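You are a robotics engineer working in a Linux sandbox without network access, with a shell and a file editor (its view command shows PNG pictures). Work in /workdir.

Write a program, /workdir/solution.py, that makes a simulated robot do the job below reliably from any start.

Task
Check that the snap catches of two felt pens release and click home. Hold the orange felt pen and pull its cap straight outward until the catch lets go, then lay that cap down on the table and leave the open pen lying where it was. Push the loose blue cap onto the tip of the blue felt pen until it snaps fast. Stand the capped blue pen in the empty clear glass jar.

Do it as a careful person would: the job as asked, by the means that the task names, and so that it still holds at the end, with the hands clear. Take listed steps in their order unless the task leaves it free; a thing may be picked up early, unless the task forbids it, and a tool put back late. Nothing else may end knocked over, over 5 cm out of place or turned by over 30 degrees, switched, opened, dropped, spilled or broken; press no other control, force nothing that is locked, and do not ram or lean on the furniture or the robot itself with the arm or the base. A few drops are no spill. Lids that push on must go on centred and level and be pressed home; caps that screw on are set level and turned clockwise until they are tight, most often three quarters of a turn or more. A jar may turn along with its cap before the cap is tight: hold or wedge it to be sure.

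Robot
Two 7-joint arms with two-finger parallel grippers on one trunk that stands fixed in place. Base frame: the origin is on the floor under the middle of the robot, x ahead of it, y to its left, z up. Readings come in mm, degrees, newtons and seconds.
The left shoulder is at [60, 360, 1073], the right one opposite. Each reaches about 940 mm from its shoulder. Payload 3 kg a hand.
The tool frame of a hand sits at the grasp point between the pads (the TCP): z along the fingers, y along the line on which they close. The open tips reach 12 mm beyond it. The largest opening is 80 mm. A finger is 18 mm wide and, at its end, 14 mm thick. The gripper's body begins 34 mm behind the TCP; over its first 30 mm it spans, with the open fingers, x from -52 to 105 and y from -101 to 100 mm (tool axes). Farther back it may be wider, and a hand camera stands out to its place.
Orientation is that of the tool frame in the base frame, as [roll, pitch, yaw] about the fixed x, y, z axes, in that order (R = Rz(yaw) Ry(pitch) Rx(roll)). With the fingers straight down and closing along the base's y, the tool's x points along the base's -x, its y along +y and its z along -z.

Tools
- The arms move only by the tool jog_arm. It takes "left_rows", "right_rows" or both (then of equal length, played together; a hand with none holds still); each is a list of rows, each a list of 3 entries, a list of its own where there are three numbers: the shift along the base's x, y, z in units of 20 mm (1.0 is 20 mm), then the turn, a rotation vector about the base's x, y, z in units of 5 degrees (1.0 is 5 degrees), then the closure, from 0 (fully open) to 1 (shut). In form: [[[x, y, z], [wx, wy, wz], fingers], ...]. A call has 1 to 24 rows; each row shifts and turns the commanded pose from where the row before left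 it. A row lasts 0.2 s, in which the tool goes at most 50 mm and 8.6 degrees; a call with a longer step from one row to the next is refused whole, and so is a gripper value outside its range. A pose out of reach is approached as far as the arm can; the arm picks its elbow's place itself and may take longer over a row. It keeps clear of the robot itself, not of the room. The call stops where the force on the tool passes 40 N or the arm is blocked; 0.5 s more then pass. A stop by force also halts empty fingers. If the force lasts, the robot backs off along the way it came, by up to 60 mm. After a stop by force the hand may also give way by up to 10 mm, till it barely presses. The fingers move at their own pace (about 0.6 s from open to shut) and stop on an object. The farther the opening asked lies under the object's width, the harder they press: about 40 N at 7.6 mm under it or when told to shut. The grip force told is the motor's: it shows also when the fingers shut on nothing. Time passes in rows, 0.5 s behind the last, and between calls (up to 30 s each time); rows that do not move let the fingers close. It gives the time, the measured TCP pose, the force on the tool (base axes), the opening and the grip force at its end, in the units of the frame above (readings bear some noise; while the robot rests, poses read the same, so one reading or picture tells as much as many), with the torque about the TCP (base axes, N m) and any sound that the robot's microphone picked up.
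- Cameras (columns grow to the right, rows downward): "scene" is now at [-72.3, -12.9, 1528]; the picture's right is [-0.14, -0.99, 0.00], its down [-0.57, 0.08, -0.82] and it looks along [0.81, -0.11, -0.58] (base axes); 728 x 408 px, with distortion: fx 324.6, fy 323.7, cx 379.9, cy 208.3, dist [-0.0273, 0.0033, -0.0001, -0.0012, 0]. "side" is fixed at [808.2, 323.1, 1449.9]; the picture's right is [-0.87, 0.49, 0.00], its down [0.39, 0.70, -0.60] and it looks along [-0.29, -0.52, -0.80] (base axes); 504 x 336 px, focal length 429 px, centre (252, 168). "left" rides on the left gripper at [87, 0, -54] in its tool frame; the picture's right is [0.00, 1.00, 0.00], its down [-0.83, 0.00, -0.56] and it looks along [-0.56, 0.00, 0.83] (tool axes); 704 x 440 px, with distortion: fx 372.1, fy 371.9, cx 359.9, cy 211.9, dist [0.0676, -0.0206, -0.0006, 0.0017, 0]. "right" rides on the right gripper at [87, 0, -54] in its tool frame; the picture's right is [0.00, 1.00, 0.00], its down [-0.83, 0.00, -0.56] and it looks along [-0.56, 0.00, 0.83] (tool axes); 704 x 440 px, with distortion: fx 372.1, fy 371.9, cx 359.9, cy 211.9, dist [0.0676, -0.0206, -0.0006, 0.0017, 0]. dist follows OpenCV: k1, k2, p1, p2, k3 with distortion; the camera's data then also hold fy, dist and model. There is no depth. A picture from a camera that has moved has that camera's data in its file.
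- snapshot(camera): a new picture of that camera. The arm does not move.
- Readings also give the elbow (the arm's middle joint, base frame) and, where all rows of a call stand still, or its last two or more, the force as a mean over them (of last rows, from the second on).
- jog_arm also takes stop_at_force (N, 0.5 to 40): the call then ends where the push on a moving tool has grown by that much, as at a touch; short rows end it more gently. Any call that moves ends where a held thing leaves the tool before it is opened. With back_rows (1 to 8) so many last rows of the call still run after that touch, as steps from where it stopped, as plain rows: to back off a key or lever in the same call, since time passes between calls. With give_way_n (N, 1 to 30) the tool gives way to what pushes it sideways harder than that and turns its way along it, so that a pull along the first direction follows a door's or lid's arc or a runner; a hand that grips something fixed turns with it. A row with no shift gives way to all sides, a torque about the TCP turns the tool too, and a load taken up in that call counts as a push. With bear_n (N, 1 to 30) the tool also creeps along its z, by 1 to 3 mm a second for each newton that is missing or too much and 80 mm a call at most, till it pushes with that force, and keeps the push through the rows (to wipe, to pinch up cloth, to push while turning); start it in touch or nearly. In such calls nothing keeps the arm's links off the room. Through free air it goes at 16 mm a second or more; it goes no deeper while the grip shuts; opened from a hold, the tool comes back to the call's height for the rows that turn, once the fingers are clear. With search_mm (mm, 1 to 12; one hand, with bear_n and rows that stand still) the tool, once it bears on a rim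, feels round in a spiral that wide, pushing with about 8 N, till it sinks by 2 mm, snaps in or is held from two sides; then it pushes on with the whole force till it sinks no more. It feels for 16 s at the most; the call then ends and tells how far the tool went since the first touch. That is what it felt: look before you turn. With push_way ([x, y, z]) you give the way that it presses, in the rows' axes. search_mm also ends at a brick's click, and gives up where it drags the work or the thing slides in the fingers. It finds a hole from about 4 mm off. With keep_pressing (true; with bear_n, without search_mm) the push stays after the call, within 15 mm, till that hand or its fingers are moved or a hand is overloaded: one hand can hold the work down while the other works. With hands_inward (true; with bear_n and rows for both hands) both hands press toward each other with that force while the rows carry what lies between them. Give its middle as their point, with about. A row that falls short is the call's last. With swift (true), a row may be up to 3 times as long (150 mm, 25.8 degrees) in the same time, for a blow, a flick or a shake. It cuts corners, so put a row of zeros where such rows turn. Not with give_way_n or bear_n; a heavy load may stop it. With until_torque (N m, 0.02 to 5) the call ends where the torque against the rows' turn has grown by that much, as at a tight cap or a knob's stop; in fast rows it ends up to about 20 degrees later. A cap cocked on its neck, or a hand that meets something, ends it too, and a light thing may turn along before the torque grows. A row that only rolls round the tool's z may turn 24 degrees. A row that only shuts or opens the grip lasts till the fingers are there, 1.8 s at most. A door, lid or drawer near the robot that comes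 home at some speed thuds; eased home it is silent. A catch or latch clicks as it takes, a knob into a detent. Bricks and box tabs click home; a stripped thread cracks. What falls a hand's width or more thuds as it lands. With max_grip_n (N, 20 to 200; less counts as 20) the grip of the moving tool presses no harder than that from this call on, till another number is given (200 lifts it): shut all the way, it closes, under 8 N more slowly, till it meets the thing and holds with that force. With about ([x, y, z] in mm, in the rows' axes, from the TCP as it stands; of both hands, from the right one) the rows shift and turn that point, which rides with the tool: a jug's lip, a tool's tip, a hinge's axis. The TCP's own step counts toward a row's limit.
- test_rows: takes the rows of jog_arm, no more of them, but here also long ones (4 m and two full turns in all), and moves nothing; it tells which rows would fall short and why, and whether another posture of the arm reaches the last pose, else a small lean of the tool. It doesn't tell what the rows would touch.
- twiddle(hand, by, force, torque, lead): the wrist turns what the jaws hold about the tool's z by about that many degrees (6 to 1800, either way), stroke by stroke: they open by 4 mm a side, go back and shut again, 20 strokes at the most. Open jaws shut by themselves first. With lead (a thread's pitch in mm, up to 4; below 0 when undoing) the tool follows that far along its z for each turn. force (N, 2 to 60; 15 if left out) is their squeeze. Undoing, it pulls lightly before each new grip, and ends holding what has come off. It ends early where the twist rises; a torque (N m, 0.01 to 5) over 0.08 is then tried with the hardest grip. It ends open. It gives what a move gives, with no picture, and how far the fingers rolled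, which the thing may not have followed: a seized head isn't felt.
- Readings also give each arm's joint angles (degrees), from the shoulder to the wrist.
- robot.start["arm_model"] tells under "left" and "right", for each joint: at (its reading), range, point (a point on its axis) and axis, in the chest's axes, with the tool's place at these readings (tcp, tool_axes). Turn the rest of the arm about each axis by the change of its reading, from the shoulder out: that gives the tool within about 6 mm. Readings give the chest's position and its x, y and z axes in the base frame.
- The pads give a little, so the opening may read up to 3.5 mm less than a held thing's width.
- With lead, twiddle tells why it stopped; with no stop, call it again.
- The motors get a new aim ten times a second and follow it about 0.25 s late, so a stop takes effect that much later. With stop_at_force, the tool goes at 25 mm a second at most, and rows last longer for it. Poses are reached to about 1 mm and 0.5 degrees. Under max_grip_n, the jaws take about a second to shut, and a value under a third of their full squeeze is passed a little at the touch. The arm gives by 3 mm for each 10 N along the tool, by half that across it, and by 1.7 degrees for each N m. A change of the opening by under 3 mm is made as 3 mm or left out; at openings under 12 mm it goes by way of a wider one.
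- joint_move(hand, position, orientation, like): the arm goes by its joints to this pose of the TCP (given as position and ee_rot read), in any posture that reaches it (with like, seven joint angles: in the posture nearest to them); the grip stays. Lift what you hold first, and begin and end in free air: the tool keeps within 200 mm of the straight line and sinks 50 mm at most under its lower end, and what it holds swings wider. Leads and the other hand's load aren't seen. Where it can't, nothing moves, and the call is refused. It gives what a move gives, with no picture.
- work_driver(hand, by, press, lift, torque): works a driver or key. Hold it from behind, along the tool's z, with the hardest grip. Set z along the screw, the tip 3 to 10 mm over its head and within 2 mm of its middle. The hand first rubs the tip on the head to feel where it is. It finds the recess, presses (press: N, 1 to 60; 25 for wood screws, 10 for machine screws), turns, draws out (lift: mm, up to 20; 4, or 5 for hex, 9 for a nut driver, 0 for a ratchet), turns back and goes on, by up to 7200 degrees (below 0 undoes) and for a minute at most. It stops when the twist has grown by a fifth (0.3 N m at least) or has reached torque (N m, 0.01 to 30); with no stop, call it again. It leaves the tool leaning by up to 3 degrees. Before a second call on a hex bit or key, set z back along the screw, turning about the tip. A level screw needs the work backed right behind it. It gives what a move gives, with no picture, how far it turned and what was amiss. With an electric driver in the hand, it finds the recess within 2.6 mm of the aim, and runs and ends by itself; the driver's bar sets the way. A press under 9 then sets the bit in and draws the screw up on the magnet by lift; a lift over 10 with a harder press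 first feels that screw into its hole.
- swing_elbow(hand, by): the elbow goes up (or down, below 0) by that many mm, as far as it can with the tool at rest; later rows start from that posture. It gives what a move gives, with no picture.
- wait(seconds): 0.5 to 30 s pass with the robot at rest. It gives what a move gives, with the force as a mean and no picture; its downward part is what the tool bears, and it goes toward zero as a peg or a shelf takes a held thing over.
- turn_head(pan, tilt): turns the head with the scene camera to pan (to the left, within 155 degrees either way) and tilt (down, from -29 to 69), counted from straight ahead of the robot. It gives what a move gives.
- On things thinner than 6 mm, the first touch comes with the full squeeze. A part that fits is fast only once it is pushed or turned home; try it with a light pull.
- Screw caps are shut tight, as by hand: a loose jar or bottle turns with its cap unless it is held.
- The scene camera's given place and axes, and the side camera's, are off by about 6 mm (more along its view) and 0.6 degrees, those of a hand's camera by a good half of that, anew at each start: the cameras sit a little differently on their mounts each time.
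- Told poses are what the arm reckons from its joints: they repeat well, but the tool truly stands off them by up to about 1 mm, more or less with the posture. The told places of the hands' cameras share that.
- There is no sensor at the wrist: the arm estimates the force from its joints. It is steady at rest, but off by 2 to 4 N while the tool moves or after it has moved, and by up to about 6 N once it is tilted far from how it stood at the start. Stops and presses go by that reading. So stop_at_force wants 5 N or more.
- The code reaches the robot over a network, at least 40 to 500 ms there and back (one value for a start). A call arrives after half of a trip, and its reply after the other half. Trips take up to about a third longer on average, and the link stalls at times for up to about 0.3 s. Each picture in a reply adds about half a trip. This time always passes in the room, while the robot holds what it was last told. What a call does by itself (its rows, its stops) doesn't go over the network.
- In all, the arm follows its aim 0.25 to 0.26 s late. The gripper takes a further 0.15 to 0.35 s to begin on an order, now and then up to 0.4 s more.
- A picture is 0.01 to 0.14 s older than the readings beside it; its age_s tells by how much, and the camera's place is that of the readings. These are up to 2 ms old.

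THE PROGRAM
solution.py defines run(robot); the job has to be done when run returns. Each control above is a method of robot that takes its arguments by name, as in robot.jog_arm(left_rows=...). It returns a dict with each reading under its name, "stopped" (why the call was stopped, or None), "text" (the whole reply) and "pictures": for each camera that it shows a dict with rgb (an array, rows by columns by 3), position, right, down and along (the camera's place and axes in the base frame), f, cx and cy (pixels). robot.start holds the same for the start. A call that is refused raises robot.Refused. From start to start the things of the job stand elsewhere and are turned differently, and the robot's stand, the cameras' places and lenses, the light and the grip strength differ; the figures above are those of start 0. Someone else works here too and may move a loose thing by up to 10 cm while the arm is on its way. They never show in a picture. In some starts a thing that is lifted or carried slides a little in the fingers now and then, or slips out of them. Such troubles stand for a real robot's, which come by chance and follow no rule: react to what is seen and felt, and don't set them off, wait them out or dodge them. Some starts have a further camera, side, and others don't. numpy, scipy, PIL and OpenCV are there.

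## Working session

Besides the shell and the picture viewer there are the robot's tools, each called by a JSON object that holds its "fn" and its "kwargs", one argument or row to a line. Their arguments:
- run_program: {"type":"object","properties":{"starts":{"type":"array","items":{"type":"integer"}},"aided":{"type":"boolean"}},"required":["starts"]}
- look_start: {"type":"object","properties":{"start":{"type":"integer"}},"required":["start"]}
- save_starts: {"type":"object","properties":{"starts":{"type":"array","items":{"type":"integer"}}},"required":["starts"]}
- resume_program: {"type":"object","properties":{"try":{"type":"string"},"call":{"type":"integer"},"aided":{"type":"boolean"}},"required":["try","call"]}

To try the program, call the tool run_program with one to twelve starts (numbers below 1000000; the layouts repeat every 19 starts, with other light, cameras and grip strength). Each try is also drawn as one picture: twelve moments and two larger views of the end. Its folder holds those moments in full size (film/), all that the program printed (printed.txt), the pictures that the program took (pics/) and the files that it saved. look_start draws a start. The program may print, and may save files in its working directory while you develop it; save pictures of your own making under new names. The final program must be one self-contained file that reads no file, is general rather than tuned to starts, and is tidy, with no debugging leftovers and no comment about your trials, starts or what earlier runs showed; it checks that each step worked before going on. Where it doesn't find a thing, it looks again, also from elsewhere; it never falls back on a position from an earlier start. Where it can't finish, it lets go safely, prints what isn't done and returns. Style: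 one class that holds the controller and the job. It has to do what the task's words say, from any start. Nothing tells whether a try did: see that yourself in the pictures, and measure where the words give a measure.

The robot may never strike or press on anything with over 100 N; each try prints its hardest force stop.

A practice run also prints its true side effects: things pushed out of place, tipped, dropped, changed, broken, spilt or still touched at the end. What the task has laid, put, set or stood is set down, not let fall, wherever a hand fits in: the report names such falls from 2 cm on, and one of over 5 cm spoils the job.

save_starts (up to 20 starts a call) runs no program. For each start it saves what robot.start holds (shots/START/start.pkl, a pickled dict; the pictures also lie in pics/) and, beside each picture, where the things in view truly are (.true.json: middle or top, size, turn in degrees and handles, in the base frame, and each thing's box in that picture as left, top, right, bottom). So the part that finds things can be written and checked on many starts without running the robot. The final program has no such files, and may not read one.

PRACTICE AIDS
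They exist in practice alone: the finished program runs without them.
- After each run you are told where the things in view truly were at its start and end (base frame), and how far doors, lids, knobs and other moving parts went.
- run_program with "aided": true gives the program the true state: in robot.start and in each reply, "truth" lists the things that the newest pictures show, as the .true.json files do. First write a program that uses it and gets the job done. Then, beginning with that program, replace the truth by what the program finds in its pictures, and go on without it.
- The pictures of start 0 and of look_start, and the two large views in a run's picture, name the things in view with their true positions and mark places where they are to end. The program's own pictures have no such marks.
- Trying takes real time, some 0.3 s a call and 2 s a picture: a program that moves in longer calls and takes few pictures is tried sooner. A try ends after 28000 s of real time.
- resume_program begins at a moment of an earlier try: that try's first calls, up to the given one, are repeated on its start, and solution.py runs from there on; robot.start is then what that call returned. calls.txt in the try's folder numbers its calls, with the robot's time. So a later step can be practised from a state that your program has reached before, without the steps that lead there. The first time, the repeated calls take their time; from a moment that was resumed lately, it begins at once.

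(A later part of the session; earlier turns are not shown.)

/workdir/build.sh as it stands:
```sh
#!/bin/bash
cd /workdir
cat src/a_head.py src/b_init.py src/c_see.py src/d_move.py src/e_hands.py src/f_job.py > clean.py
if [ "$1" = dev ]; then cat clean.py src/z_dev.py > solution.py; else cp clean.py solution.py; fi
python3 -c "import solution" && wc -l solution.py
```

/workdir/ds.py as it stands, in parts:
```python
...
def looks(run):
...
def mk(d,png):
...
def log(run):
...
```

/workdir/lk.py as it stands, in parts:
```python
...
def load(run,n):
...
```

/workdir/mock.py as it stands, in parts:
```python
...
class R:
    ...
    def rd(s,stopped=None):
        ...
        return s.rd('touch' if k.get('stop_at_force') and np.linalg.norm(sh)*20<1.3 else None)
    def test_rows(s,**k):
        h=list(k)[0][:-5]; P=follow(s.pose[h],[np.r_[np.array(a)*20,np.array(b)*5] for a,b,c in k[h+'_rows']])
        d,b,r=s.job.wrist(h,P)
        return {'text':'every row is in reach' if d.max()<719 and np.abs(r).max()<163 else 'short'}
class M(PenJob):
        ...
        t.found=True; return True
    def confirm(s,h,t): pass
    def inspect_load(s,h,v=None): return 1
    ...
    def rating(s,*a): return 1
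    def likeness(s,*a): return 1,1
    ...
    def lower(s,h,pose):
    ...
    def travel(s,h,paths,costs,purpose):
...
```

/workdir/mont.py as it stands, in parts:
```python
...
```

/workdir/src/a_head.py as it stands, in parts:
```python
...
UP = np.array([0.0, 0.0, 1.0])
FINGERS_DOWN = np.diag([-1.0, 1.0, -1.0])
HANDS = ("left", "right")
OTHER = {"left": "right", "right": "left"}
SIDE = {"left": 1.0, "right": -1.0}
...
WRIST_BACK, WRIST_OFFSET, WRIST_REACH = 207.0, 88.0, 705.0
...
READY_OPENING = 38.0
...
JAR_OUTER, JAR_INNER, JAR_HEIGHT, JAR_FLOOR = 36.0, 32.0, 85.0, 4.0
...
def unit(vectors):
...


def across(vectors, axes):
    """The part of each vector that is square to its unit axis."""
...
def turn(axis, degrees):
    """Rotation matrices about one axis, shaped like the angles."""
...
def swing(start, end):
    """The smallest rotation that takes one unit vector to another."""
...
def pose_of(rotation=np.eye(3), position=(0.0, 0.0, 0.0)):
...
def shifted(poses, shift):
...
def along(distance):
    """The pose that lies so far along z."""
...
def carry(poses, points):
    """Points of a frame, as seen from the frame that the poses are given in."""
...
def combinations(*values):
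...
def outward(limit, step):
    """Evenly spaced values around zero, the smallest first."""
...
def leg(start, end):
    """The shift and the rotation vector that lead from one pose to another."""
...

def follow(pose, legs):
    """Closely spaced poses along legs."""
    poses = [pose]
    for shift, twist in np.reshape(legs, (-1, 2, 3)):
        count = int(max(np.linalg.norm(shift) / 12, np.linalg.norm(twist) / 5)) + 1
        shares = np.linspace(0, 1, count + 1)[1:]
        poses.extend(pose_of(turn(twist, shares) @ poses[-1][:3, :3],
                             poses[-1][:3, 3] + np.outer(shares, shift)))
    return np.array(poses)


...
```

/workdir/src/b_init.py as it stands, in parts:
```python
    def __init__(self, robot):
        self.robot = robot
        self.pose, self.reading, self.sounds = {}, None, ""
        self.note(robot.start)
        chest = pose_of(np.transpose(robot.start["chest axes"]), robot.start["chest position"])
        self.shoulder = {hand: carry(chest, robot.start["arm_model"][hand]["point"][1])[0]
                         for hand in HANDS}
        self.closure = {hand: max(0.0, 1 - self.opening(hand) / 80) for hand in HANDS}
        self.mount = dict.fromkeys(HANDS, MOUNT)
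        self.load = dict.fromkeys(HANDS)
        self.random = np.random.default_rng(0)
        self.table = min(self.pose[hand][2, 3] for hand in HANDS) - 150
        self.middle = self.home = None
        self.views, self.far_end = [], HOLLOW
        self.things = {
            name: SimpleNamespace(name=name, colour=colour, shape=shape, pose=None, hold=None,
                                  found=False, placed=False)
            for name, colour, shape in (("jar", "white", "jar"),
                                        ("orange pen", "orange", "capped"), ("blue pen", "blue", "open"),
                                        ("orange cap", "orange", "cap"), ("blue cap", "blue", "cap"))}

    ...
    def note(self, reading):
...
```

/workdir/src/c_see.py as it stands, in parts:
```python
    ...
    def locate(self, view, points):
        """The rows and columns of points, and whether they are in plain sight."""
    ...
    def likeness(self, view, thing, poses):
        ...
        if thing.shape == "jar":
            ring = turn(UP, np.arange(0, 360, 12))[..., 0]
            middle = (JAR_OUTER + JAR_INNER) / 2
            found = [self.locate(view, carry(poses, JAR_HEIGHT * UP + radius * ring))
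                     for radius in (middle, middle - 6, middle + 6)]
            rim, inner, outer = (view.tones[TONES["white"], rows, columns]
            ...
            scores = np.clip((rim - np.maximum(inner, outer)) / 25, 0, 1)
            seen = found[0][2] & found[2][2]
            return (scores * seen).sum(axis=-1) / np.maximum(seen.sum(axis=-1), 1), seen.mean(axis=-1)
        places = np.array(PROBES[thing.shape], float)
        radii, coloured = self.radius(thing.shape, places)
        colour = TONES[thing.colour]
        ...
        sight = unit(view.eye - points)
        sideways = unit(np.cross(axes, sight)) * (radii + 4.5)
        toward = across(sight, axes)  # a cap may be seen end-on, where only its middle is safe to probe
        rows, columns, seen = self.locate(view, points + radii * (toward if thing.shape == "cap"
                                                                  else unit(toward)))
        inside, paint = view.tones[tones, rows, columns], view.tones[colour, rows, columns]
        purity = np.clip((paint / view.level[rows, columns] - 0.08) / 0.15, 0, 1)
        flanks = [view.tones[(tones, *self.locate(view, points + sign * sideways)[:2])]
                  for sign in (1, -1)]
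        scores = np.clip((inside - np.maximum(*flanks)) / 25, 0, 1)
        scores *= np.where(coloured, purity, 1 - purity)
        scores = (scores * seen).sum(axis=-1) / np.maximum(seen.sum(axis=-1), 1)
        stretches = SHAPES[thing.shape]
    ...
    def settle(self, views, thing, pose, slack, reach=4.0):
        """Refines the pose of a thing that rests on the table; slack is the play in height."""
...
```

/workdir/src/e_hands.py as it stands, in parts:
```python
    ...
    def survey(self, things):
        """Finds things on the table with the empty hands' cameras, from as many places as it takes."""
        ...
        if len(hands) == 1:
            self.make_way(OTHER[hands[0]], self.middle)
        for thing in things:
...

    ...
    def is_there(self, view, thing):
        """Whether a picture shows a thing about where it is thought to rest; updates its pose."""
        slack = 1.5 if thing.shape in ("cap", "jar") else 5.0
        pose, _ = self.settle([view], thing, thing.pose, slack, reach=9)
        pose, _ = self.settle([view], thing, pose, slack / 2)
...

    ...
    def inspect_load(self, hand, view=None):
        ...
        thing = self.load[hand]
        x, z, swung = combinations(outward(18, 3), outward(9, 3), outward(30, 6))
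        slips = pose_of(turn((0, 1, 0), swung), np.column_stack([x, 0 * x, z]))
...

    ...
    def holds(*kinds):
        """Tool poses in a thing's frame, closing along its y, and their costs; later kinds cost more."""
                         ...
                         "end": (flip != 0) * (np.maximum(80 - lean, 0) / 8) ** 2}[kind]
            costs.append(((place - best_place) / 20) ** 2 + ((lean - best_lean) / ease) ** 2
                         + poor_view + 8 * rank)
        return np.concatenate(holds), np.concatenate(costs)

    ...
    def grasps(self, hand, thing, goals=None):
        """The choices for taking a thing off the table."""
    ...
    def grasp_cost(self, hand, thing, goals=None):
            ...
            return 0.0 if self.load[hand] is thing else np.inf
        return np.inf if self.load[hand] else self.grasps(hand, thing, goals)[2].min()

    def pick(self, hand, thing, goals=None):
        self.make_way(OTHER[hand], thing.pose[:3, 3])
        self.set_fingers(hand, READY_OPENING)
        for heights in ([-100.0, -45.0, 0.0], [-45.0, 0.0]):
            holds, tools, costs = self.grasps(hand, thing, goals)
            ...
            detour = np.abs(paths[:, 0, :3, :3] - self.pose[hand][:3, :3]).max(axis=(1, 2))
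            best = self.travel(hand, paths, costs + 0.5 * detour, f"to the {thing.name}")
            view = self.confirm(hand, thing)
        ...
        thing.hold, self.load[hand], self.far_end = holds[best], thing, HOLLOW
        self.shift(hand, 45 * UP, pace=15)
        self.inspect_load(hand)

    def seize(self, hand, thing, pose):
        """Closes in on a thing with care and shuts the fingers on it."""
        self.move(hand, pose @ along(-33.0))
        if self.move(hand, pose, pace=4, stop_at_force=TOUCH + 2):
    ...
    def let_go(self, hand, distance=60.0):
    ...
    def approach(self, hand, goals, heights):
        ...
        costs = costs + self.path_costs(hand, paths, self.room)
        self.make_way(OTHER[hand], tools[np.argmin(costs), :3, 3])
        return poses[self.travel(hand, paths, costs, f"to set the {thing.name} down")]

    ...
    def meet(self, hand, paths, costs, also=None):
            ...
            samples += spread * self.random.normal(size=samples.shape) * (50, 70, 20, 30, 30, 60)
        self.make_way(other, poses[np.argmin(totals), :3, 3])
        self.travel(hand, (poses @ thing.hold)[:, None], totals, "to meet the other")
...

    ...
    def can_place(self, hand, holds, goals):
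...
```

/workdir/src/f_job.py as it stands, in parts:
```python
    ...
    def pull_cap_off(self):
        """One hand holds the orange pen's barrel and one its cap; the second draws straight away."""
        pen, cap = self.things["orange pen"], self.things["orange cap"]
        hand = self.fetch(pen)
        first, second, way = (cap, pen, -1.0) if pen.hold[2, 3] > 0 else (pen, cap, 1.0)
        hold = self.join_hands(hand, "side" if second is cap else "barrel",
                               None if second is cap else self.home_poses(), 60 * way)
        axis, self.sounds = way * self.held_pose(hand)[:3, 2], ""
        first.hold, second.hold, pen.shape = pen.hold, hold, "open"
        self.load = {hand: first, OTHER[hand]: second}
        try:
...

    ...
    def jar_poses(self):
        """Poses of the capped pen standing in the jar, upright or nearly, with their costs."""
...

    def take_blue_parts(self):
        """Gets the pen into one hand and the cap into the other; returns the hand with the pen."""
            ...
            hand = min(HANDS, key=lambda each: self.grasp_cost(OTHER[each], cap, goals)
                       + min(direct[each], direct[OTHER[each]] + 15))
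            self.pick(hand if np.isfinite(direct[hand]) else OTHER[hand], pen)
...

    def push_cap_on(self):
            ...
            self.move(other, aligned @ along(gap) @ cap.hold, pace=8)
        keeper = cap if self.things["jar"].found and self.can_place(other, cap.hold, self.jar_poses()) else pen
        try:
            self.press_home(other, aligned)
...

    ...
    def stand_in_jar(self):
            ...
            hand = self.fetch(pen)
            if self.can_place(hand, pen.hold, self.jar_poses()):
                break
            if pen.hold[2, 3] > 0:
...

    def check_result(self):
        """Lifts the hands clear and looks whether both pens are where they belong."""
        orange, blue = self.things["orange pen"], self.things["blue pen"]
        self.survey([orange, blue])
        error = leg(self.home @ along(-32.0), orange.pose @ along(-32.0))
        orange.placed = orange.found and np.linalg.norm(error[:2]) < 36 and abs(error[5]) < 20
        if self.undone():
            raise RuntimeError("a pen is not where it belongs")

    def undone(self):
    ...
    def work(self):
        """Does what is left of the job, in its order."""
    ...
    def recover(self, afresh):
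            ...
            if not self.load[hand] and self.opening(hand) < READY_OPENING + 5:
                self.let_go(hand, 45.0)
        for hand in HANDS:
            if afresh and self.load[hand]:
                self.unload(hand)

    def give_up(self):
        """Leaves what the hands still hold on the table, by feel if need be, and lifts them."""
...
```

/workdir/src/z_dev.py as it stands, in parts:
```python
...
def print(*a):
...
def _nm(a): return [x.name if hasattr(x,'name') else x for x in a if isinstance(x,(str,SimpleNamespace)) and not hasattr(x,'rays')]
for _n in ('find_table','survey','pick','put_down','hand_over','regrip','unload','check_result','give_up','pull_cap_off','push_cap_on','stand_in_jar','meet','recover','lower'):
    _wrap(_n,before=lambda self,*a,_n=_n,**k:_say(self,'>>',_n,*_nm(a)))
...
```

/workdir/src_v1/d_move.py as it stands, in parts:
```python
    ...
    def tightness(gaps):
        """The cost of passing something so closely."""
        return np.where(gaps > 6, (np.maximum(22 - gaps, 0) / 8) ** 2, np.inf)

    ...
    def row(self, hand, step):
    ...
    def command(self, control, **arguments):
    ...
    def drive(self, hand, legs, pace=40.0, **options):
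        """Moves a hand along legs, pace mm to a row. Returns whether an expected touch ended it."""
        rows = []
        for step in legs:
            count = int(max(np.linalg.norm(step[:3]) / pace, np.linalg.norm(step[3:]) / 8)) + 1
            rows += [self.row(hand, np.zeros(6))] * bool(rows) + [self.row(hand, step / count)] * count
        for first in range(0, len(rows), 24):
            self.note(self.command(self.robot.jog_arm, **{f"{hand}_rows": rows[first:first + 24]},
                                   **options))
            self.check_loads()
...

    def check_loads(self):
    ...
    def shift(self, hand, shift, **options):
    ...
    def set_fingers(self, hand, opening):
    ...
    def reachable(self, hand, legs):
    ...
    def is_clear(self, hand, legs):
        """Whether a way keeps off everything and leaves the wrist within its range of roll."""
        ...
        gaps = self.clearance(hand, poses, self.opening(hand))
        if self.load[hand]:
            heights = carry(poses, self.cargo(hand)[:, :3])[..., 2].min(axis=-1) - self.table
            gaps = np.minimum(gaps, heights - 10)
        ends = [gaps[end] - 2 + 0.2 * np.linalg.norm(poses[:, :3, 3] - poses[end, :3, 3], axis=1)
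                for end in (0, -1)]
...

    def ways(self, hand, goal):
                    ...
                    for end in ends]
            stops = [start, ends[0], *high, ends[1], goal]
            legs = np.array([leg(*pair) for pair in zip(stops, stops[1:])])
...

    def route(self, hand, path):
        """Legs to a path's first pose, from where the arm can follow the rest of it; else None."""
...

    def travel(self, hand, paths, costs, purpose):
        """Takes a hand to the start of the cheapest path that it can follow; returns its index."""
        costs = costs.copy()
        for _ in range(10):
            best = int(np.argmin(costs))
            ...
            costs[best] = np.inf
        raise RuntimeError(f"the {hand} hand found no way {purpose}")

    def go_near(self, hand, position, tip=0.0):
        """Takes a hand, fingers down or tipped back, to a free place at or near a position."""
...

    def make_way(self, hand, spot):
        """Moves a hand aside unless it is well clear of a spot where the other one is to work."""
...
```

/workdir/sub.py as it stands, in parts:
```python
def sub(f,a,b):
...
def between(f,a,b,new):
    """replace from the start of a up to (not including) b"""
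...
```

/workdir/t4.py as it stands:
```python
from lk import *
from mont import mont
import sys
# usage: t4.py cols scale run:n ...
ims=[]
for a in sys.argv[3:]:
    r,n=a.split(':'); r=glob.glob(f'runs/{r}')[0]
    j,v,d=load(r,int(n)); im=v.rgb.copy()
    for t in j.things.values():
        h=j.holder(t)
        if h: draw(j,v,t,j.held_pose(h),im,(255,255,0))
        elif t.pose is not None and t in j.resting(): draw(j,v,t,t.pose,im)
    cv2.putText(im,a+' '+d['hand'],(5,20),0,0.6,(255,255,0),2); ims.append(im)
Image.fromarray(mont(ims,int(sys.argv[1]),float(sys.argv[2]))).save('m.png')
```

```bash
cd /workdir && cat sub.py && cp -r src src_v2 && cat > ed1.py <<'E'
from sub import *
# --- swing and roll interpolation
sub('a','''def follow(pose, legs):''','''def blend(start, end, long_way):
    """Poses from one to another: z swings the short way while the tool rolls about it."""
    tilt = Rotation.from_matrix(swing(start[:3, 2], end[:3, 2])).as_rotvec(degrees=True)
    rest = (turn(tilt, 1.0) @ start[:3, :3]).T @ end[:3, :3]
    roll = np.degrees(np.arctan2(rest[1, 0], rest[0, 0]))
    roll -= np.copysign(360, roll) * long_way
    shares = np.linspace(0, 1, int(max(abs(roll), np.linalg.norm(tilt)) / 39) + 2)
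    return pose_of(turn(tilt, shares) @ start[:3, :3] @ turn(UP, roll * shares),
                   start[:3, 3] + np.outer(shares, end[:3, 3] - start[:3, 3]))


def follow(pose, legs):''')
between('d','''            stops = [start, ends[0], *high, ends[1], goal]''','''    def route(''','''            for long_way in (False, True):
                stops = [start, ends[0], *blend(*high, long_way), ends[1], goal]
                legs = [leg(*pair) for pair in zip(stops, stops[1:])]
                yield [step for step in legs if np.abs(step).max() > 0.1] or legs[:1]

''')
sub('d','''        rows = []
        for step in legs:
            count = int(max(np.linalg.norm(step[:3]) / pace, np.linalg.norm(step[3:]) / 8)) + 1
            rows += [self.row(hand, np.zeros(6))] * bool(rows) + [self.row(hand, step / count)] * count
''','''        rows = []
        for before, step in zip(legs[:1] + legs, legs):
            if rows and unit(before) @ unit(step) < 0.8:
                rows.append(self.row(hand, np.zeros(6)))
            count = int(max(np.linalg.norm(step[:3]) / pace, np.linalg.norm(step[3:]) / 8)) + 1
            rows += [self.row(hand, step / count)] * count
''')
sub('d','''        return np.where(gaps > 6, (np.maximum(22 - gaps, 0) / 8) ** 2, np.inf)''',
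'''        costs = (np.maximum(22 - gaps, 0) / 8) ** 2 + (np.maximum(11 - gaps, 0) / 1.3) ** 2
        return np.where(gaps > 5, costs, np.inf)''')
sub('d','''        costs = costs.copy()
        for _ in range(10):''','''        costs = np.where(costs < costs.min() + 20, costs, np.inf)
        for _ in range(10):''')
sub('d','''        raise RuntimeError(f"the {hand} hand found no way {purpose}")''','''        self.stuck = hand
        self.dead_ends.append((hand, purpose))
        raise RuntimeError(f"the {hand} hand found no way {purpose}")''')
s=open('src/d_move.py').read(); i=s.index('    def make_way(')
open('src/d_move.py','w').write(s[:i]+'''    def make_way(self, hand, tool):
        """Moves a hand aside unless it is well clear of a pose at which the other one is to work."""
        side, middle = SIDE[hand], self.middle
        edge = (side * (carry(tool, np.outer((0, -WRIST_BACK), UP)) - middle)[:, 1]).max()
        out = min(edge + 290, 400 if self.load[hand] else 520)
        if side * (self.pose[hand][1, 3] - middle[1]) < out - 40 or self.pose[hand][2, 2] > -0.7:
            self.go_near(hand, middle + (-20, side * out, 90 if self.load[hand] else 180))

    def disentangle(self, hand):
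        """Parts the hands without turning them; then one arm takes up its first posture again."""
        other, perch = OTHER[hand], self.middle + (-60, SIDE[hand] * 220, 280)
        aside = [np.array([0, SIDE[other] * 70, 20, 0, 0, 0.0])]
        if (SIDE[other] * (self.pose[other][1, 3] - self.middle[1]) < 380
                and self.is_clear(other, aside) and self.reachable(other, aside)):
            self.drive(other, aside)
        shares = combinations((1, 0), (1, 0.5, 0), (1, 0.7)).T
        poses = shifted(self.pose[hand], shares * (perch - self.pose[hand][:3, 3]))
        self.travel(hand, poses[:, None], -shares.sum(axis=1), "up from the table")
        self.note(self.command(self.robot.joint_move, hand=hand, position=perch.tolist(),
                               orientation=[180, 0, 180], like=self.postures[hand]))
        self.check_loads()

''')
sub('b','''        self.mount = dict.fromkeys''','''        self.postures = {hand: list(robot.start[f"{hand}_joint angles"]) for hand in HANDS}
        self.stuck, self.dead_ends = None, []
        self.mount = dict.fromkeys''')
sub('e','self.make_way(OTHER[hands[0]], self.middle)','self.make_way(OTHER[hands[0]], pose_of(position=self.middle))')
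sub('e','''        self.make_way(OTHER[hand], thing.pose[:3, 3])
        self.set_fingers(hand, READY_OPENING)
''','''        self.set_fingers(hand, READY_OPENING)
''')
sub('e','''            best = self.travel(hand, paths, costs + 0.5 * detour''','''            self.make_way(OTHER[hand], paths[np.argmin(costs), 0])
            best = self.travel(hand, paths, costs + 0.5 * detour''')
sub('e','tools[np.argmin(costs), :3, 3])','tools[np.argmin(costs)])')
sub('e','self.make_way(other, poses[np.argmin(totals), :3, 3])','self.make_way(other, poses[np.argmin(totals)] @ thing.hold)')
sub('e','''        return np.inf if self.load[hand] else self.grasps(hand, thing, goals)[2].min()''','''        if self.load[hand]:
            return np.inf
        failures = self.dead_ends.count((hand, f"to the {thing.name}"))
        return self.grasps(hand, thing, goals)[2].min() + 15 * failures''')
sub('e','''        self.shift(hand, 45 * UP, pace=15)
        self.inspect_load(hand)
''','''        self.shift(hand, 45 * UP, pace=15)
        self.inspect_load(hand)
        if np.linalg.norm(leg(holds[best], thing.hold)[:3]) > 9:
            self.lower(hand, thing.pose)
            raise RuntimeError(f"the {thing.name} slid in the {hand} hand")
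''')
sub('e','combinations(outward(18, 3), outward(9, 3), outward(30, 6))','combinations(outward(18, 3), outward(9, 3) + [12, 15, 18, 21], outward(30, 6))')
sub('e','''            costs.append(((place - best_place) / 20) ** 2 + ((lean - best_lean) / ease) ** 2
                         + poor_view + 8 * rank)''','''            crowding = np.maximum(carry(holds[-1], -80 * UP)[:, 0, 2] + 25, 0) * (kind == "barrel")
            costs.append(((place - best_place) / 20) ** 2 + ((lean - best_lean) / ease) ** 2
                         + (crowding / 15) ** 2 + poor_view + 8 * rank)''')
between('e','''        pose, _ = self.settle([view], thing, thing.pose, slack, reach=9)''','''    def confirm(''','''        nearby = shifted(thing.pose, combinations(outward(18, 3), outward(18, 3), [0]).T)
        for pose in nearby[[0, np.argmax(np.prod(self.likeness(view, thing, nearby), axis=0))]]:
            pose, _ = self.settle([view], thing, pose, slack, reach=9)
            pose, _ = self.settle([view], thing, pose, slack / 2)
            thing.found = self.rating([view], thing, pose, 0.16) > (0.55 if thing.shape == "cap" else 0.35)
            if thing.found:
                thing.pose = pose
                break
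        return thing.found

''')
# --- likeness
sub('c','''            seen = found[0][2] & found[2][2]
''','''            seen = found[0][2] & found[2][2]
            seen &= unit(view.eye - carry(poses, JAR_HEIGHT * UP))[..., 2] > 0.25
''')
between('c','''        sideways = unit(np.cross(axes, sight)) * (radii + 4.5)''','''        scores = np.clip((inside - np.maximum(*flanks))''','''        sideways = unit(np.cross(axes, sight))
        toward = across(sight, axes)  # a cap may be seen end-on, where only its middle is safe to probe
        tops = points + radii * (toward if thing.shape == "cap" else unit(toward))
        lines = [self.locate(view, tops + share * radii * sideways) for share in (0, -0.5, 0.5)]
        purities = [np.clip((view.tones[colour, rows, columns] / view.level[rows, columns] - 0.08) / 0.15, 0, 1)
                    for rows, columns, _ in lines]
        purity = np.where(coloured, np.max(purities, axis=0), purities[0])  # a glint may pale one line
        inside, seen = view.tones[(tones, *lines[0][:2])], lines[0][2]
        flanks = [view.tones[(tones, *self.locate(view, points + sign * (radii + 4.5) * sideways)[:2])]
                  for sign in (1, -1)]
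''')
# --- job
sub('f','''        keeper = cap if self.things["jar"].found and self.can_place(other, cap.hold, self.jar_poses()) else pen
''','''        keeper = cap if self.things["jar"].found and self.suits_jar(other) else pen
''')
sub('f','''    def take_blue_parts(self):''','''    def suits_jar(self, hand):
        """Whether a hand holds the blue cap end-on and can stand the pen in the jar like that."""
        hold = self.load[hand].hold
        return hold[2, 2] < -0.57 and hold[2, 3] > 0 and self.can_place(hand, hold, self.jar_poses())

    def take_blue_parts(self):''')
sub('f','''            if self.can_place(hand, pen.hold, self.jar_poses()):
                break''','''            if self.suits_jar(hand):
                break''')
between('f','''        orange, blue = self.things["orange pen"], self.things["blue pen"]
        self.survey([orange, blue])''','''        if self.undone():''','''        pen, cap = self.things["orange pen"], self.things["orange cap"]
        laid = pen.pose
        self.survey([pen, cap, self.things["blue pen"]])
        errors = [leg(pose @ along(-32.0), pen.pose @ along(-32.0)) for pose in (laid, self.home)]
        pen.placed = pen.found and all(np.linalg.norm(error[:2]) < limit and abs(error[5]) < 15
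                                       for error, limit in zip(errors, (18, 38)))
        cap.placed = cap.found
''')
sub('f','"""Lifts the hands clear and looks whether both pens are where they belong."""','"""Lifts the hands clear and looks whether the pens and the orange cap are where they belong."""')
sub('f','raise RuntimeError("a pen is not where it belongs")','raise RuntimeError("not everything is where it belongs")')
sub('f','''                self.let_go(hand, 45.0)
        for hand in HANDS:''','''                self.let_go(hand, 45.0)
        if self.stuck and self.middle is not None:
            with contextlib.suppress(RuntimeError):
                self.disentangle(self.stuck)
        self.stuck = None
        for hand in HANDS:''')
sub('z',"'recover','lower')","'recover','lower','disentangle')")
E
python3 ed1.py && ./build.sh dev && python3 mock.py $(seq 0 18) | uniq
```

```text
def sub(f,a,b):
    f='src/'+{'a':'a_head','b':'b_init','c':'c_see','d':'d_move','e':'e_hands','f':'f_job','z':'z_dev'}[f]+'.py' if len(f)==1 else f
    s=open(f).read(); assert s.count(a)==1,(f,a[:80],s.count(a)); open(f,'w').write(s.replace(a,b))
def between(f,a,b,new):
    """replace from the start of a up to (not including) b"""
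    f='src/'+{'a':'a_head','b':'b_init','c':'c_see','d':'d_move','e':'e_hands','f':'f_job','z':'z_dev'}[f]+'.py'
    s=open(f).read(); assert s.count(a)==1,(a,s.count(a)); i=s.index(a); k=s.index(b,i+1) if b else len(s)
    open(f,'w').write(s[:i]+new+s[k:])
1482 solution.py
The job is done.
0 l:2 l:2 l:4 r:2 r:2 l:1 r:14 r:14 l:5 l:5 r:4 l:2 l:1 sim 110s calls 63 cpu 3s
The job is done.
1 l:10 l:10 l:16 r:15 l:2 PASS r:3 l:14 l:14 l:6 r:2 r:2 l:3 l:3 r:3 l:1 l:0 sim 140s calls 76 cpu 6s
The job is done.
2 l:3 l:2 l:4 r:2 r:3 l:2 r:3 r:2 l:3 l:3 r:2 l:1 l:0 sim 138s calls 67 cpu 3s
The job is done.
3 l:2 l:2 l:4 r:3 r:2 l:1 r:2 r:2 PASS r:3 l:4 l:4 r:3 r:2 l:1 r:1 r:0 sim 139s calls 78 cpu 3s
The job is done.
4 l:2 l:2 l:4 r:2 r:2 l:1 r:2 r:2 l:12 l:11 r:3 l:1 l:8 sim 111s calls 63 cpu 2s
The job is done.
5 l:2 l:2 l:4 r:2 r:3 l:1 r:2 r:2 l:4 l:3 r:3 l:1 l:1 sim 116s calls 63 cpu 2s
The job is done.
6 l:2 l:2 l:4 r:2 r:3 l:1 r:2 r:2 l:4 l:4 r:3 l:1 l:1 sim 111s calls 63 cpu 3s
The job is done.
7 l:2 l:2 l:4 r:2 r:3 l:1 r:22 r:21 l:5 l:4 r:3 l:2 l:1 sim 123s calls 65 cpu 2s
The job is done.
8 l:8 l:8 l:12 r:5 r:3 l:1 r:2 r:2 l:4 l:4 r:3 l:1 l:0 sim 112s calls 63 cpu 3s
The job is done.
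9 l:2 l:2 l:4 r:2 r:3 l:1 r:2 r:2 l:3 l:3 r:3 l:1 l:0 sim 118s calls 63 cpu 3s
The job is done.
10 l:11 l:10 l:16 r:14 l:2 PASS r:2 l:16 l:15 l:7 r:2 r:2 l:3 l:2 r:3 l:1 l:0 sim 147s calls 77 cpu 8s
The job is done.
11 l:2 l:2 l:4 r:2 r:7 l:2 r:2 r:2 l:6 l:5 r:3 l:1 l:0 sim 117s calls 64 cpu 3s
The job is done.
12 l:2 l:2 l:4 r:2 r:2 l:1 r:2 r:2 l:5 l:5 r:3 l:1 l:1 sim 111s calls 63 cpu 3s
The job is done.
13 l:10 l:10 l:16 r:15 l:2 PASS r:9 l:18 l:17 l:7 r:2 r:2 l:3 l:3 r:3 l:1 l:0 sim 156s calls 79 cpu 8s
The job is done.
14 l:2 l:2 l:4 r:2 r:3 l:1 r:2 r:2 l:10 l:9 r:3 l:1 l:7 sim 116s calls 63 cpu 3s
The job is done.
15 l:2 l:2 l:4 r:2 r:5 l:1 r:2 r:2 PASS r:4 l:3 l:3 r:4 r:3 l:1 r:1 r:0 sim 143s calls 77 cpu 4s
The job is done.
16 l:2 l:2 l:4 r:2 r:7 l:1 r:2 r:2 l:14 l:14 r:3 l:1 l:0 sim 115s calls 63 cpu 3s
The job is done.
17 l:2 l:2 l:4 r:2 r:3 l:1 r:2 r:2 l:6 l:6 r:3 l:2 l:3 sim 119s calls 64 cpu 3s
The job is done.
18 l:2 l:2 l:4 r:3 r:3 l:2 r:2 r:2 l:2 l:2 r:3 l:1 l:0 sim 109s calls 63 cpu 3s
```

```bash
cd /workdir && python3 - <<'E'
from sub import *
sub('e','''            crowding = np.maximum(carry(holds[-1], -80 * UP)[:, 0, 2] + 25, 0) * (kind == "barrel")
''','')
sub('e','+ (crowding / 15) ** 2 + poor_view','+ poor_view')
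E
./build.sh dev && python3 mock.py 0 1 4 7 8 10 13 16 | grep -v done; python3 mock.py 7 16 v | cut -c1-170
```

```text
1481 solution.py
0 l:2 l:2 l:4 r:2 r:2 l:1 r:14 r:14 l:5 l:5 r:4 l:2 l:1 sim 110s calls 63 cpu 3s
1 l:10 l:10 l:16 r:15 l:2 PASS r:3 l:9 l:9 l:2 r:2 r:2 l:3 l:3 r:3 l:1 l:0 sim 140s calls 76 cpu 7s
4 l:2 l:2 l:4 r:2 r:2 l:1 r:2 r:2 l:12 l:11 r:3 l:1 l:8 sim 111s calls 63 cpu 3s
7 l:2 l:2 l:4 r:2 r:3 l:1 r:18 r:17 l:5 l:4 r:3 l:2 l:1 sim 123s calls 65 cpu 3s
8 l:5 l:5 l:12 r:5 r:3 l:1 r:2 r:2 l:4 l:4 r:3 l:1 l:0 sim 112s calls 63 cpu 3s
10 l:11 l:10 l:16 r:14 l:2 PASS r:5 l:16 l:15 l:7 r:2 r:2 l:3 l:2 r:3 l:1 l:0 sim 147s calls 77 cpu 8s
Setback: the left hand found no way to a free place.
   left to the orange pen cost 1.6 (min 1.6) [731. 147. 834.] z [ 0.  0. -1.] x [-1.  0.  0.] d 617 bend 73 q7 18
   left to the orange pen cost 1.6 (min 1.6) [731. 147. 779.] z [ 0. -0. -1.] x [-1. -0.  0.] d 622 bend 68 q7 18
   left to meet the other cost 3.9 (min 3.9) [757.   9. 870.] z [-0.01 -0.82 -0.58] x [-1.    0.02 -0.02] d 641 bend 65 q7 -11
   right to the orange pen cost 2.2 (min 2.2) [689. -42. 904.] z [ 0.03  0.77 -0.64] x [-1.    0.02 -0.02] d 559 bend 65 q7 -5
   right to set the orange cap down cost 3.3 (min 3.3) [676.  27. 779.] z [-0. -0. -1.] x [-0. -1.  0.] d 646 bend 69 q7 -58
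   left to set the orange pen down cost 1.1 (min 1.1) [731. 147. 779.] z [ 0. -0. -1.] x [-1. -0.  0.] d 622 bend 68 q7 18
   right to the blue pen cost 18.0 (min 18.0) [ 678. -150.  834.] z [ 0.17  0.   -0.98] x [0.98 0.   0.17] d 534 bend 62 q7 -159
   right to the blue pen cost 17.0 (min 17.0) [ 687. -150.  779.] z [ 0.17 -0.   -0.98] x [ 0.98 -0.    0.17] d 550 bend 57 q7 -159
   left to the blue cap cost 4.5 (min 4.5) [656. -55. 836.] z [ 0.43 -0.25 -0.87] x [-0.75  0.43 -0.5 ] d 556 bend 36 q7 8
   left to the blue cap cost 4.3 (min 4.3) [680. -68. 789.] z [ 0.43 -0.25 -0.87] x [-0.75  0.43 -0.5 ] d 593 bend 33 q7 8
   right to meet the other cost 3.3 (min 3.3) [684. -29. 847.] z [ 0.11  0.8  -0.59] x [-0.17 -0.57 -0.8 ] d 554 bend 55 q7 -92
   left to the blue pen cost 1.8 (min 1.8) [700.  22. 934.] z [-0.2  -0.81 -0.55] x [ 0.04  0.56 -0.83] d 614 bend 81 q7 -98
   left to set the blue pen down cost 0.7 (min 0.7) [771. -62. 959.] z [ 0.32 -0.38 -0.87] x [-0.56  0.66 -0.5 ] d 653 bend 51 q7 -28
The job is done.
7 l:2 l:2 l:4 r:2 r:3 l:1 r:18 r:17 l:5 l:4 r:3 l:2 l:1 sim 123s calls 65 cpu 3s
   left to the orange pen cost 1.6 (min 1.6) [731. 146. 834.] z [ 0. -0. -1.] x [-1. -0.  0.] d 617 bend 73 q7 18
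   left to the orange pen cost 1.6 (min 1.6) [731. 146. 779.] z [ 0.  0. -1.] x [-1.  0.  0.] d 623 bend 68 q7 18
   left to meet the other cost 4.2 (min 4.2) [752.  45. 877.] z [ 0.33 -0.75 -0.57] x [-0.93 -0.37 -0.04] d 579 bend 43 q7 -0
   right to the orange pen cost 2.2 (min 2.2) [709. -30. 911.] z [-0.26  0.72 -0.64] x [-0.93 -0.37 -0.04] d 640 bend 84 q7 -19
   right to set the orange cap down cost 7.2 (min 7.2) [657.  86. 779.] z [-0. -0. -1.] x [-0.87  0.5   0.  ] d 663 bend 69 q7 67
   left to set the orange pen down cost 1.1 (min 1.1) [731. 146. 779.] z [ 0. -0. -1.] x [-1. -0.  0.] d 623 bend 68 q7 18
   right to the blue pen cost 1.8 (min 1.8) [ 738. -150.  834.] z [-0.  0. -1.] x [-1.  0.  0.] d 623 bend 73 q7 17
   right to the blue pen cost 1.8 (min 1.8) [ 738. -150.  779.] z [-0. -0. -1.] x [-1. -0.  0.] d 628 bend 69 q7 17
   left to the blue cap cost 14.4 (min 14.4) [ 664. -116.  836.] z [ 0.35  0.35 -0.87] x [-0.61 -0.61 -0.5 ] d 678 bend 75 q7 100
   left to the blue cap cost 14.0 (min 14.0) [683. -97. 789.] z [ 0.35  0.35 -0.87] x [-0.61 -0.61 -0.5 ] d 684 bend 70 q7 100
   right to meet the other cost 3.3 (min 3.3) [718. -94. 823.] z [-0.17  0.8  -0.58] x [-0.5   0.44  0.75] d 624 bend 79 q7 45
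   left to the blue pen cost 1.3 (min 1.3) [645. -24. 928.] z [ 0.11 -0.76 -0.64] x [ 0.82  0.44 -0.38] d 528 bend 54 q7 -143
   left to set the blue pen down cost 0.4 (min 0.4) [689.  -4. 959.] z [-0.17 -0.47 -0.87] x [ 0.3   0.81 -0.5 ] d 631 bend 82 q7 -93
The job is done.
16 l:2 l:2 l:4 r:2 r:7 l:1 r:2 r:2 l:14 l:14 r:3 l:1 l:0 sim 115s calls 63 cpu 3sTraceback (most recent call last):
  File "/workdir/mock.py", line 71, in <module>
    j=setup(s); t=time.time(); j.run(); print(s,' '.join(j.log),f'sim {j.robot.t:.0f}s calls {j.robot.calls} cpu {time.time()-t:.0f}s',flush=True)
                               ~~~~~^^
  File "<string>", line 1405, in run
  File "<string>", line 1382, in recover
  File "<string>", line 812, in disentangle
AttributeError: 'R' object has no attribute 'joint_move'
```

```bash
cd /workdir && cat e_there.py e_load.py t1.py
```

```text
from ds import *
R={}
for run in sorted(sum((glob.glob(f'runs/{a}') for a in sys.argv[1:] if a!='v'),[])):
    L=looks(run)
    for n,s in log(run):
        m=re.match(r'there (\w+) (orange pen|blue pen|orange cap|blue cap|jar)',s)
        if not m: continue
        j,v=mk(*L[n]); t=j.things[m.group(2)]; e0,_=truth(L[n][0],t,t.pose); ok=j.is_there(v,t); e,a=truth(L[n][0],t,t.pose)
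        r=j.rating([v],t,t.pose,.16)
        R.setdefault(t.shape+('U' if t.pose[2,2]>.5 else ''),[]).append([ok,r,*e])
        if not ok or r<.65 or np.linalg.norm(e)>6.5: print(run,n,t.name,ok,round(r,2),'before',e0.round(1),'after',e.round(1),round(a))
for k,x in R.items():
    x=np.array(x); g=x[x[:,0]>0]; print(k,len(x),'ok',len(g),'rating',np.percentile(g[:,1],[5,50]).round(2),'mean',np.nanmean(g[:,2:],0).round(1),'sd',np.nanstd(g[:,2:],0).round(1))
from ds import *
rng=np.random.default_rng(1); R={}; B={}
for run in sorted(sum((glob.glob(f'runs/{a}') for a in sys.argv[1:] if a!='v'),[])):
    L=looks(run); first=True
    for n,s in log(run):
        if s.startswith('seized'): first=True
        m=re.match(r'inspect (\w+) ',s)
        if not m or not first: continue
        first=False
        j,v=mk(*L[n]); h=m.group(1); t=j.load[h]; h0=t.hold.copy(); sup=j.inspect_load(h,v); A=t.hold.copy()
        e,a=truth(L[n][0],t,j.held_pose(h)); g=leg(np.linalg.inv(h0),np.linalg.inv(A))
        kind=t.shape+(' end' if abs(h0[2,2])>.6 else ' side' if h0[2,3]>0 else ' barrel')+(' +' if np.linalg.inv(h0)[0,2]>0 else ' -')
        R.setdefault(kind,[]).append([sup,a,*g[[0,2,4]]])
        if abs(a)>3 or np.abs(g).max()>4: print(run,n,kind,f'sup {sup:.2f} tilt err {a:.1f}',g.round(1),'err',e.round(1))
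        for k in range(4):
            p=pose_of(turn((0,1,0),rng.normal()*7),(rng.normal()*5,0,rng.normal()*4))
            t.hold=A@p; j.inspect_load(h,v); g=leg(np.linalg.inv(A),np.linalg.inv(t.hold)); B.setdefault(kind,[]).append([np.linalg.norm(g[:3]),abs(g[4])])
for k,x in sorted(R.items()):
    x=np.array(x); b=np.array(B[k]); print(k,len(x),'sup',np.percentile(x[:,0],[5,50]).round(2),'rms tilt,x,z,swing',np.sqrt(np.nanmean(x[:,1:]**2,0)).round(1),'| perturbed pos',np.percentile(b[:,0],[50,80,95]).round(1),'ang',np.percentile(b[:,1],[50,80,95]).round(1))
import pickle,json,glob,sys,time,numpy as np
from types import SimpleNamespace as NS
exec(''.join(open(f'src/{n}.py').read() for n in('a_head','b_init','c_see')))
def truth(s):
    T={}
    for f in glob.glob(f'shots/{s}/pics/*.true.json'):
        for t in json.load(open(f))['things']:
            if t['name']=='felt pen': T['orange pen' if t['centre'][1]>0 else 'blue pen']=np.array(t['centre'])
            if 'top' in t: T['jar']=np.array(t['top'])-[0,0,4]
    T['blue cap']=T['blue pen']+[-16,70,-7]
    return T
if __name__=='__main__':
  E={}
  for s in range(int(sys.argv[1]),int(sys.argv[2])):
    d=pickle.load(open(f'shots/{s}/start.pkl','rb'));T=truth(s)
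    j=PenJob(NS(start=d));t=time.time();ok=[j.calibrate(h,j.view_of(h,d['pictures'][h])) for h in HANDS]
    V=[j.view_of(h,d['pictures'][h]) for h in HANDS]
    out=f'{s} {"" if all(ok) else ok}'
    for n,th in j.things.items():
        if 'pen' in n: sc,p=j.detect(V,th,1050-np.geomspace(170,450,17),30)
        else: sc,p=j.detect(V,th,[720.],1)
        tp=lying(T[n]-[31.7,0,0],180) if 'pen' in n else pose_of(position=T[n])
        vis=max(j.likeness(v,th,tp)[1] for v in V)
        e=None if p is None else (carry(p,[0,0,-31.7 if 'pen' in n else 0])[0]-T[n])
        good=e is not None and np.linalg.norm(e)<10
        if good: E.setdefault(n,[]).append(np.r_[e,sc]); th.pose=p
        if (not good and (vis>.5 or sc>.2)) or (good and sc<.6): out+=f' | {n} vis {vis:.1f} sc {sc:.2f} {None if e is None else e.round(1)}'
    print(out,f'{time.time()-t:.1f}s')
  for n,e in E.items(): e=np.array(e);print(n,len(e),e.mean(0).round(2),e.std(0).round(2))
```

```bash
cd /workdir && python3 - <<'E'
from sub import *
sub('d','''(np.maximum(11 - gaps, 0) / 1.3) ** 2
        return np.where(gaps > 5, costs, np.inf)''','''np.maximum(7 - gaps, 0) ** 2
        return np.where(gaps > 2, costs, np.inf)''')
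sub('f','direct[OTHER[each]] + 15','direct[OTHER[each]] + 10')
sub('mock.py',"    def test_rows(s,**k):","""    def joint_move(s,hand,position,orientation,like):
        s.pose[hand]=pose_of(FINGERS_DOWN,position); return s.rd()
    def test_rows(s,**k):""")
E
./build.sh dev && python3 mock.py 0 1 4 7 8 10 13 14 16 | grep -v done; python3 e_there.py '009*' '010*' | tail -22
```

```text
1481 solution.py
0 l:2 l:2 l:4 r:2 r:2 l:1 r:6 r:6 l:5 l:5 r:4 l:2 l:1 sim 110s calls 63 cpu 3s
1 l:8 l:8 l:10 r:6 r:3 l:2 r:2 r:2 l:3 l:3 r:3 l:1 l:0 sim 127s calls 65 cpu 3s
4 l:2 l:2 l:4 r:2 r:2 l:1 r:2 r:2 l:12 l:11 r:3 l:1 l:8 sim 111s calls 63 cpu 3s
7 l:2 l:2 l:4 r:3 r:3 l:1 r:9 r:8 l:5 l:4 r:3 l:2 l:1 sim 125s calls 65 cpu 3s
8 l:5 l:5 l:11 r:5 r:3 l:1 r:2 r:2 l:4 l:4 r:3 l:1 l:0 sim 113s calls 63 cpu 3s
10 l:10 l:10 l:16 r:14 l:2 PASS r:5 l:16 l:15 l:7 r:2 r:2 l:3 l:2 r:3 l:1 l:0 sim 150s calls 77 cpu 8s
13 l:6 l:5 l:11 r:6 r:4 l:2 r:2 r:2 l:3 l:3 r:3 l:1 l:0 sim 124s calls 64 cpu 3s
14 l:2 l:2 l:4 r:2 r:3 l:1 r:2 r:2 l:10 l:9 r:3 l:1 l:7 sim 116s calls 63 cpu 3s
16 l:2 l:2 l:4 r:2 r:6 l:1 r:2 r:2 l:11 l:10 r:3 l:1 l:0 sim 120s calls 63 cpu 3s
runs/009_start7 117 jar True 0.51 before [-1.5  2.4  4.7] after [-2.   3.6  4.4] 0
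runs/009_start8 77 blue cap False 0.0 before [ 217.9 -316.3  -12.6] after [ 217.9 -316.3  -12.6] 90
runs/009_start8 130 jar True 1.0 before [-1.4 -2.   7.1] after [-1.  -2.   6.9] 0
runs/009_start8 132 jar True 1.0 before [-1.  -2.   6.8] after [-1.  -2.3  6.1] 0
runs/009_start9 138 jar True 0.94 before [-7.1 -5.7  7.8] after [-8.8  2.7  6.3] 0
runs/010_start12 158 jar False 0.0 before [-5.   1.9  6.8] after [-5.   1.9  6.8] 0
runs/010_start12 178 jar False 0.0 before [-5.6 -1.8  5.6] after [-5.6 -1.8  5.6] 0
runs/010_start12 197 jar False 0.0 before [-2.1 -1.9  2.3] after [-2.1 -1.9  2.3] 0
runs/010_start14 116 jar True 0.54 before [-3.7  1.6  3.7] after [-4.1  2.2  3.1] 0
runs/010_start15 145 jar True 0.64 before [ 0.1  2.7 -0.4] after [ 2.8 -1.3  2.8] 0
runs/010_start15 147 jar True 0.61 before [ 2.8 -1.3  2.8] after [ 3.3 -2.4  2.9] 0
runs/010_start17 115 jar True 0.65 before [-1.   0.   0.9] after [-2.9  2.6  3. ] 0
runs/010_start17 117 jar True 0.59 before [-2.9  2.6  3. ] after [-2.9  3.4  2.8] 0
runs/010_start4 117 jar True 0.53 before [ 0.  -0.3  1.5] after [-0.2  3.   3.5] 0
runs/010_start4 119 jar True 0.36 before [-0.2  3.   3.5] after [-1.1  4.5  3.2] 0
runs/010_start9 136 blue cap True 1.0 before [-2.1 -1.9  1.3] after [-2.3  6.6  0.3] 0
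runs/010_start9 172 jar True 0.94 before [ 0.5 -0.4  1.3] after [-4.5  4.9  1.3] 0
capped 53 ok 53 rating [0.88 0.97] mean [ 0.9  0.4 -0.5] sd [0.9 1.  0.9]
cap 40 ok 37 rating [1. 1.] mean [ 0.5  0.8 -1. ] sd [1.8 1.7 1.4]
open 93 ok 93 rating [0.85 0.97] mean [ 1.1 -0.1 -0.5] sd [0.9 0.9 0.8]
capU 53 ok 53 rating [0.72 1.  ] mean [ 0.5  0.1 -0.3] sd [1.5 1.8 1.3]
jarU 77 ok 74 rating [0.55 0.97] mean [-0.9  1.2  3.5] sd [2.3 1.7 1.8]
```

```bash
cd /workdir && python3 t4.py 3 0.65 010_start4:117 010_start4:119 010_start14:116 010_start17:117 010_start15:147 010_start9:136; grep "there.*jar" runs/010_start4/log.txt runs/010_start14/log.txt | cut -c1-150; python3 e_load.py '010*' | tail -14
```

```text
runs/010_start4/log.txt:[ 130.6 #117 cpu   10]    there True jar at [831.8 -87.  765.5] ax [-0.  0.  1.] err [-0.2  3.   3. ] table 721.0
runs/010_start4/log.txt:[ 133.2 #119 cpu   11]    there True jar at [830.9 -85.5 765.2] ax [-0.  0.  1.] err [-1.1  4.5  2.7] table 721.0
runs/010_start14/log.txt:[ 129.7 #110 cpu   11]    there True jar at [851.5 -26.8 763.1] ax [-0. -0.  1.] err [-1.5 -0.8  0.6] table 719.7
runs/010_start14/log.txt:[ 131.7 #112 cpu   11]    there True jar at [850.8 -25.6 764.4] ax [-0. -0.  1.] err [-2.2  0.4  1.9] table 719.7
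runs/010_start14/log.txt:[ 134.2 #114 cpu   11]    there True jar at [849.3 -24.4 765.7] ax [-0.  0.  1.] err [-3.7  1.6  3.2] table 719.7
runs/010_start14/log.txt:[ 137.0 #116 cpu   11]    there True jar at [848.9 -23.8 765.1] ax [-0.  0.  1.] err [-4.1  2.2  2.6] table 719.7
runs/010_start9 144 cap end - sup 0.89 tilt err 1.2 [-4.2  0.1  4.1 -0.1 -1.3  0. ] err [-2.3  0.7 -4.7]
cap end - 11 sup [0.63 0.89] rms tilt,x,z,swing [0.7 1.7 2.  0.7] | perturbed pos [0.8 2.2 6.3] ang [3.6 6.1 9.7]
cap side + 11 sup [0.69 0.89] rms tilt,x,z,swing [0.5 0.8 0.7 1.2] | perturbed pos [2.  4.7 7.6] ang [ 1.7  4.2 10.6]
cap side - 4 sup [0.95 1.  ] rms tilt,x,z,swing [0.6 0.9 0.5 0.3] | perturbed pos [ 2.3  6.1 11.8] ang [ 3.  11.4 14.8]
capped barrel + 11 sup [0.77 0.88] rms tilt,x,z,swing [0.4 0.6 1.5 0.7] | perturbed pos [0.  0.1 0.3] ang [0.  0.  0.2]
capped barrel - 1 sup [0.76 0.76] rms tilt,x,z,swing [1.6 0.7 1.2 2.3] | perturbed pos [ 7.7 11.3 15.3] ang [ 6.1  8.9 12.1]
capped end - 1 sup [0.79 0.79] rms tilt,x,z,swing [1.7 3.3 1.6 1.8] | perturbed pos [2.1 4.  4. ] ang [0.8 1.3 1.3]
capped side + 2 sup [0.69 0.8 ] rms tilt,x,z,swing [0.3 0.7 1.8 0.6] | perturbed pos [1.3 4.5 5.3] ang [1.1 4.5 6.4]
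open barrel + 16 sup [0.71 0.78] rms tilt,x,z,swing [0.9 1.2 1.9 1. ] | perturbed pos [0.1 0.2 2.3] ang [0.  0.1 2. ]
```

View /workdir/m.png

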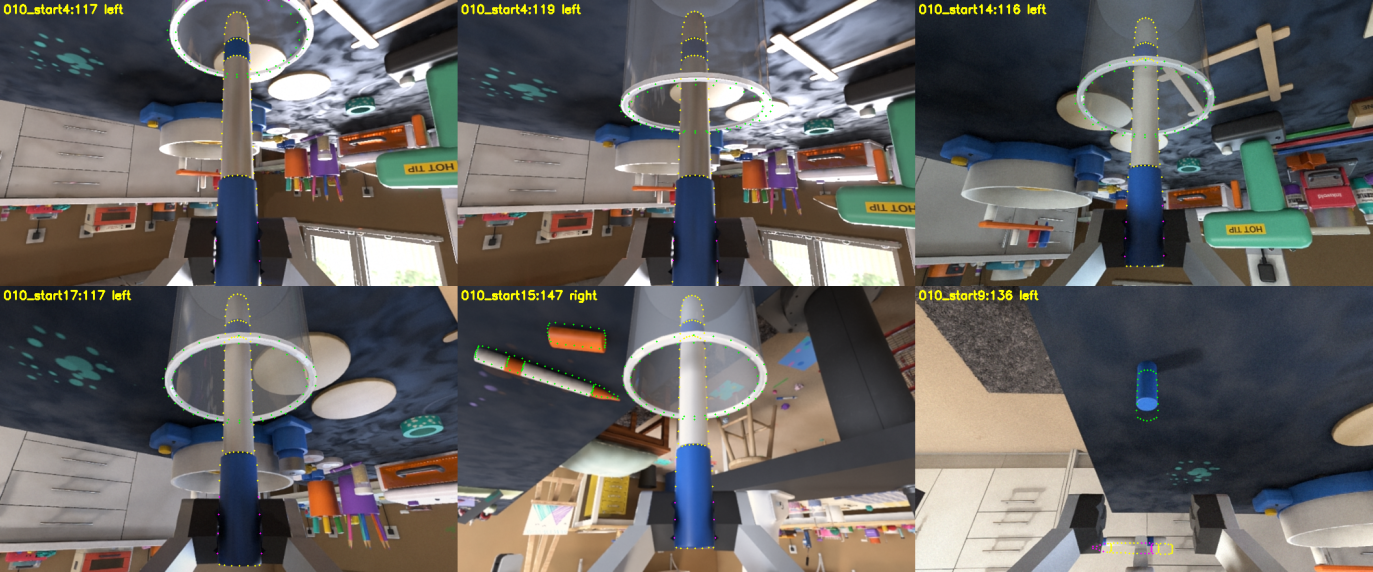

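```bash
cd /workdir && cat > e_gone.py <<'E'
from ds import *
rng=np.random.default_rng(0); R={}
for run in sorted(glob.glob('runs/010*')):
    L=looks(run)
    for n,s in log(run):
        m=re.match(r'there (\w+) (orange pen|blue pen|orange cap|blue cap|jar)',s)
        if not m: continue
        j,v=mk(*L[n]); t=j.things[m.group(2)]
        if not j.is_there(v,t): continue
        P=t.pose.copy(); r0=j.rating([v],t,P,.16)
        if t.shape=='jar' and r0<.7: print(run,n,'elev',unit(v.eye-carry(P,JAR_HEIGHT*UP)[0])[2].round(2),round(r0,2))
        for k in range(3):
            a=rng.uniform(0,6.28); d=rng.uniform(10,100); t.pose=shifted(P,[d*np.cos(a),d*np.sin(a),0])
            if j.likeness(v,t,t.pose)[1]<.35: continue
            ok=j.is_there(v,t); e=np.linalg.norm(leg(P,t.pose)[:3])
            R.setdefault(t.shape,[]).append((ok,e,d))
            if ok and e>4: print('  false',run,n,t.name,round(d),leg(P,t.pose).round(0),round(j.rating([v],t,t.pose,.16),2))
for k,x in R.items():
    x=np.array(x); print(k,len(x),'followed',((x[:,0]>0)&(x[:,1]<=4)).sum(),'false',((x[:,0]>0)&(x[:,1]>4)).sum(),'gone',(x[:,0]==0).sum())
E
python3 e_gone.py
```

```text
  false runs/010_start1 83 orange pen 38 [-5. -0.  2. -0.  0. -0.] 0.85
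  false runs/010_start13 80 orange cap 42 [ 5. -0.  0.  0.  0. -0.] 1.0
runs/010_start14 116 elev 0.54 0.54
runs/010_start15 145 elev 0.73 0.64
runs/010_start15 147 elev 0.56 0.61
runs/010_start17 115 elev 0.73 0.65
runs/010_start17 117 elev 0.55 0.59
runs/010_start4 117 elev 0.57 0.53
runs/010_start4 119 elev 0.34 0.36
  false runs/010_start9 139 blue cap 41 [-0. -3. -3. -0.  0. -0.] 1.0
capped 84 followed 24 false 0 gone 60
cap 154 followed 50 false 2 gone 102
open 127 followed 28 false 1 gone 98
jar 101 followed 27 false 0 gone 74
```

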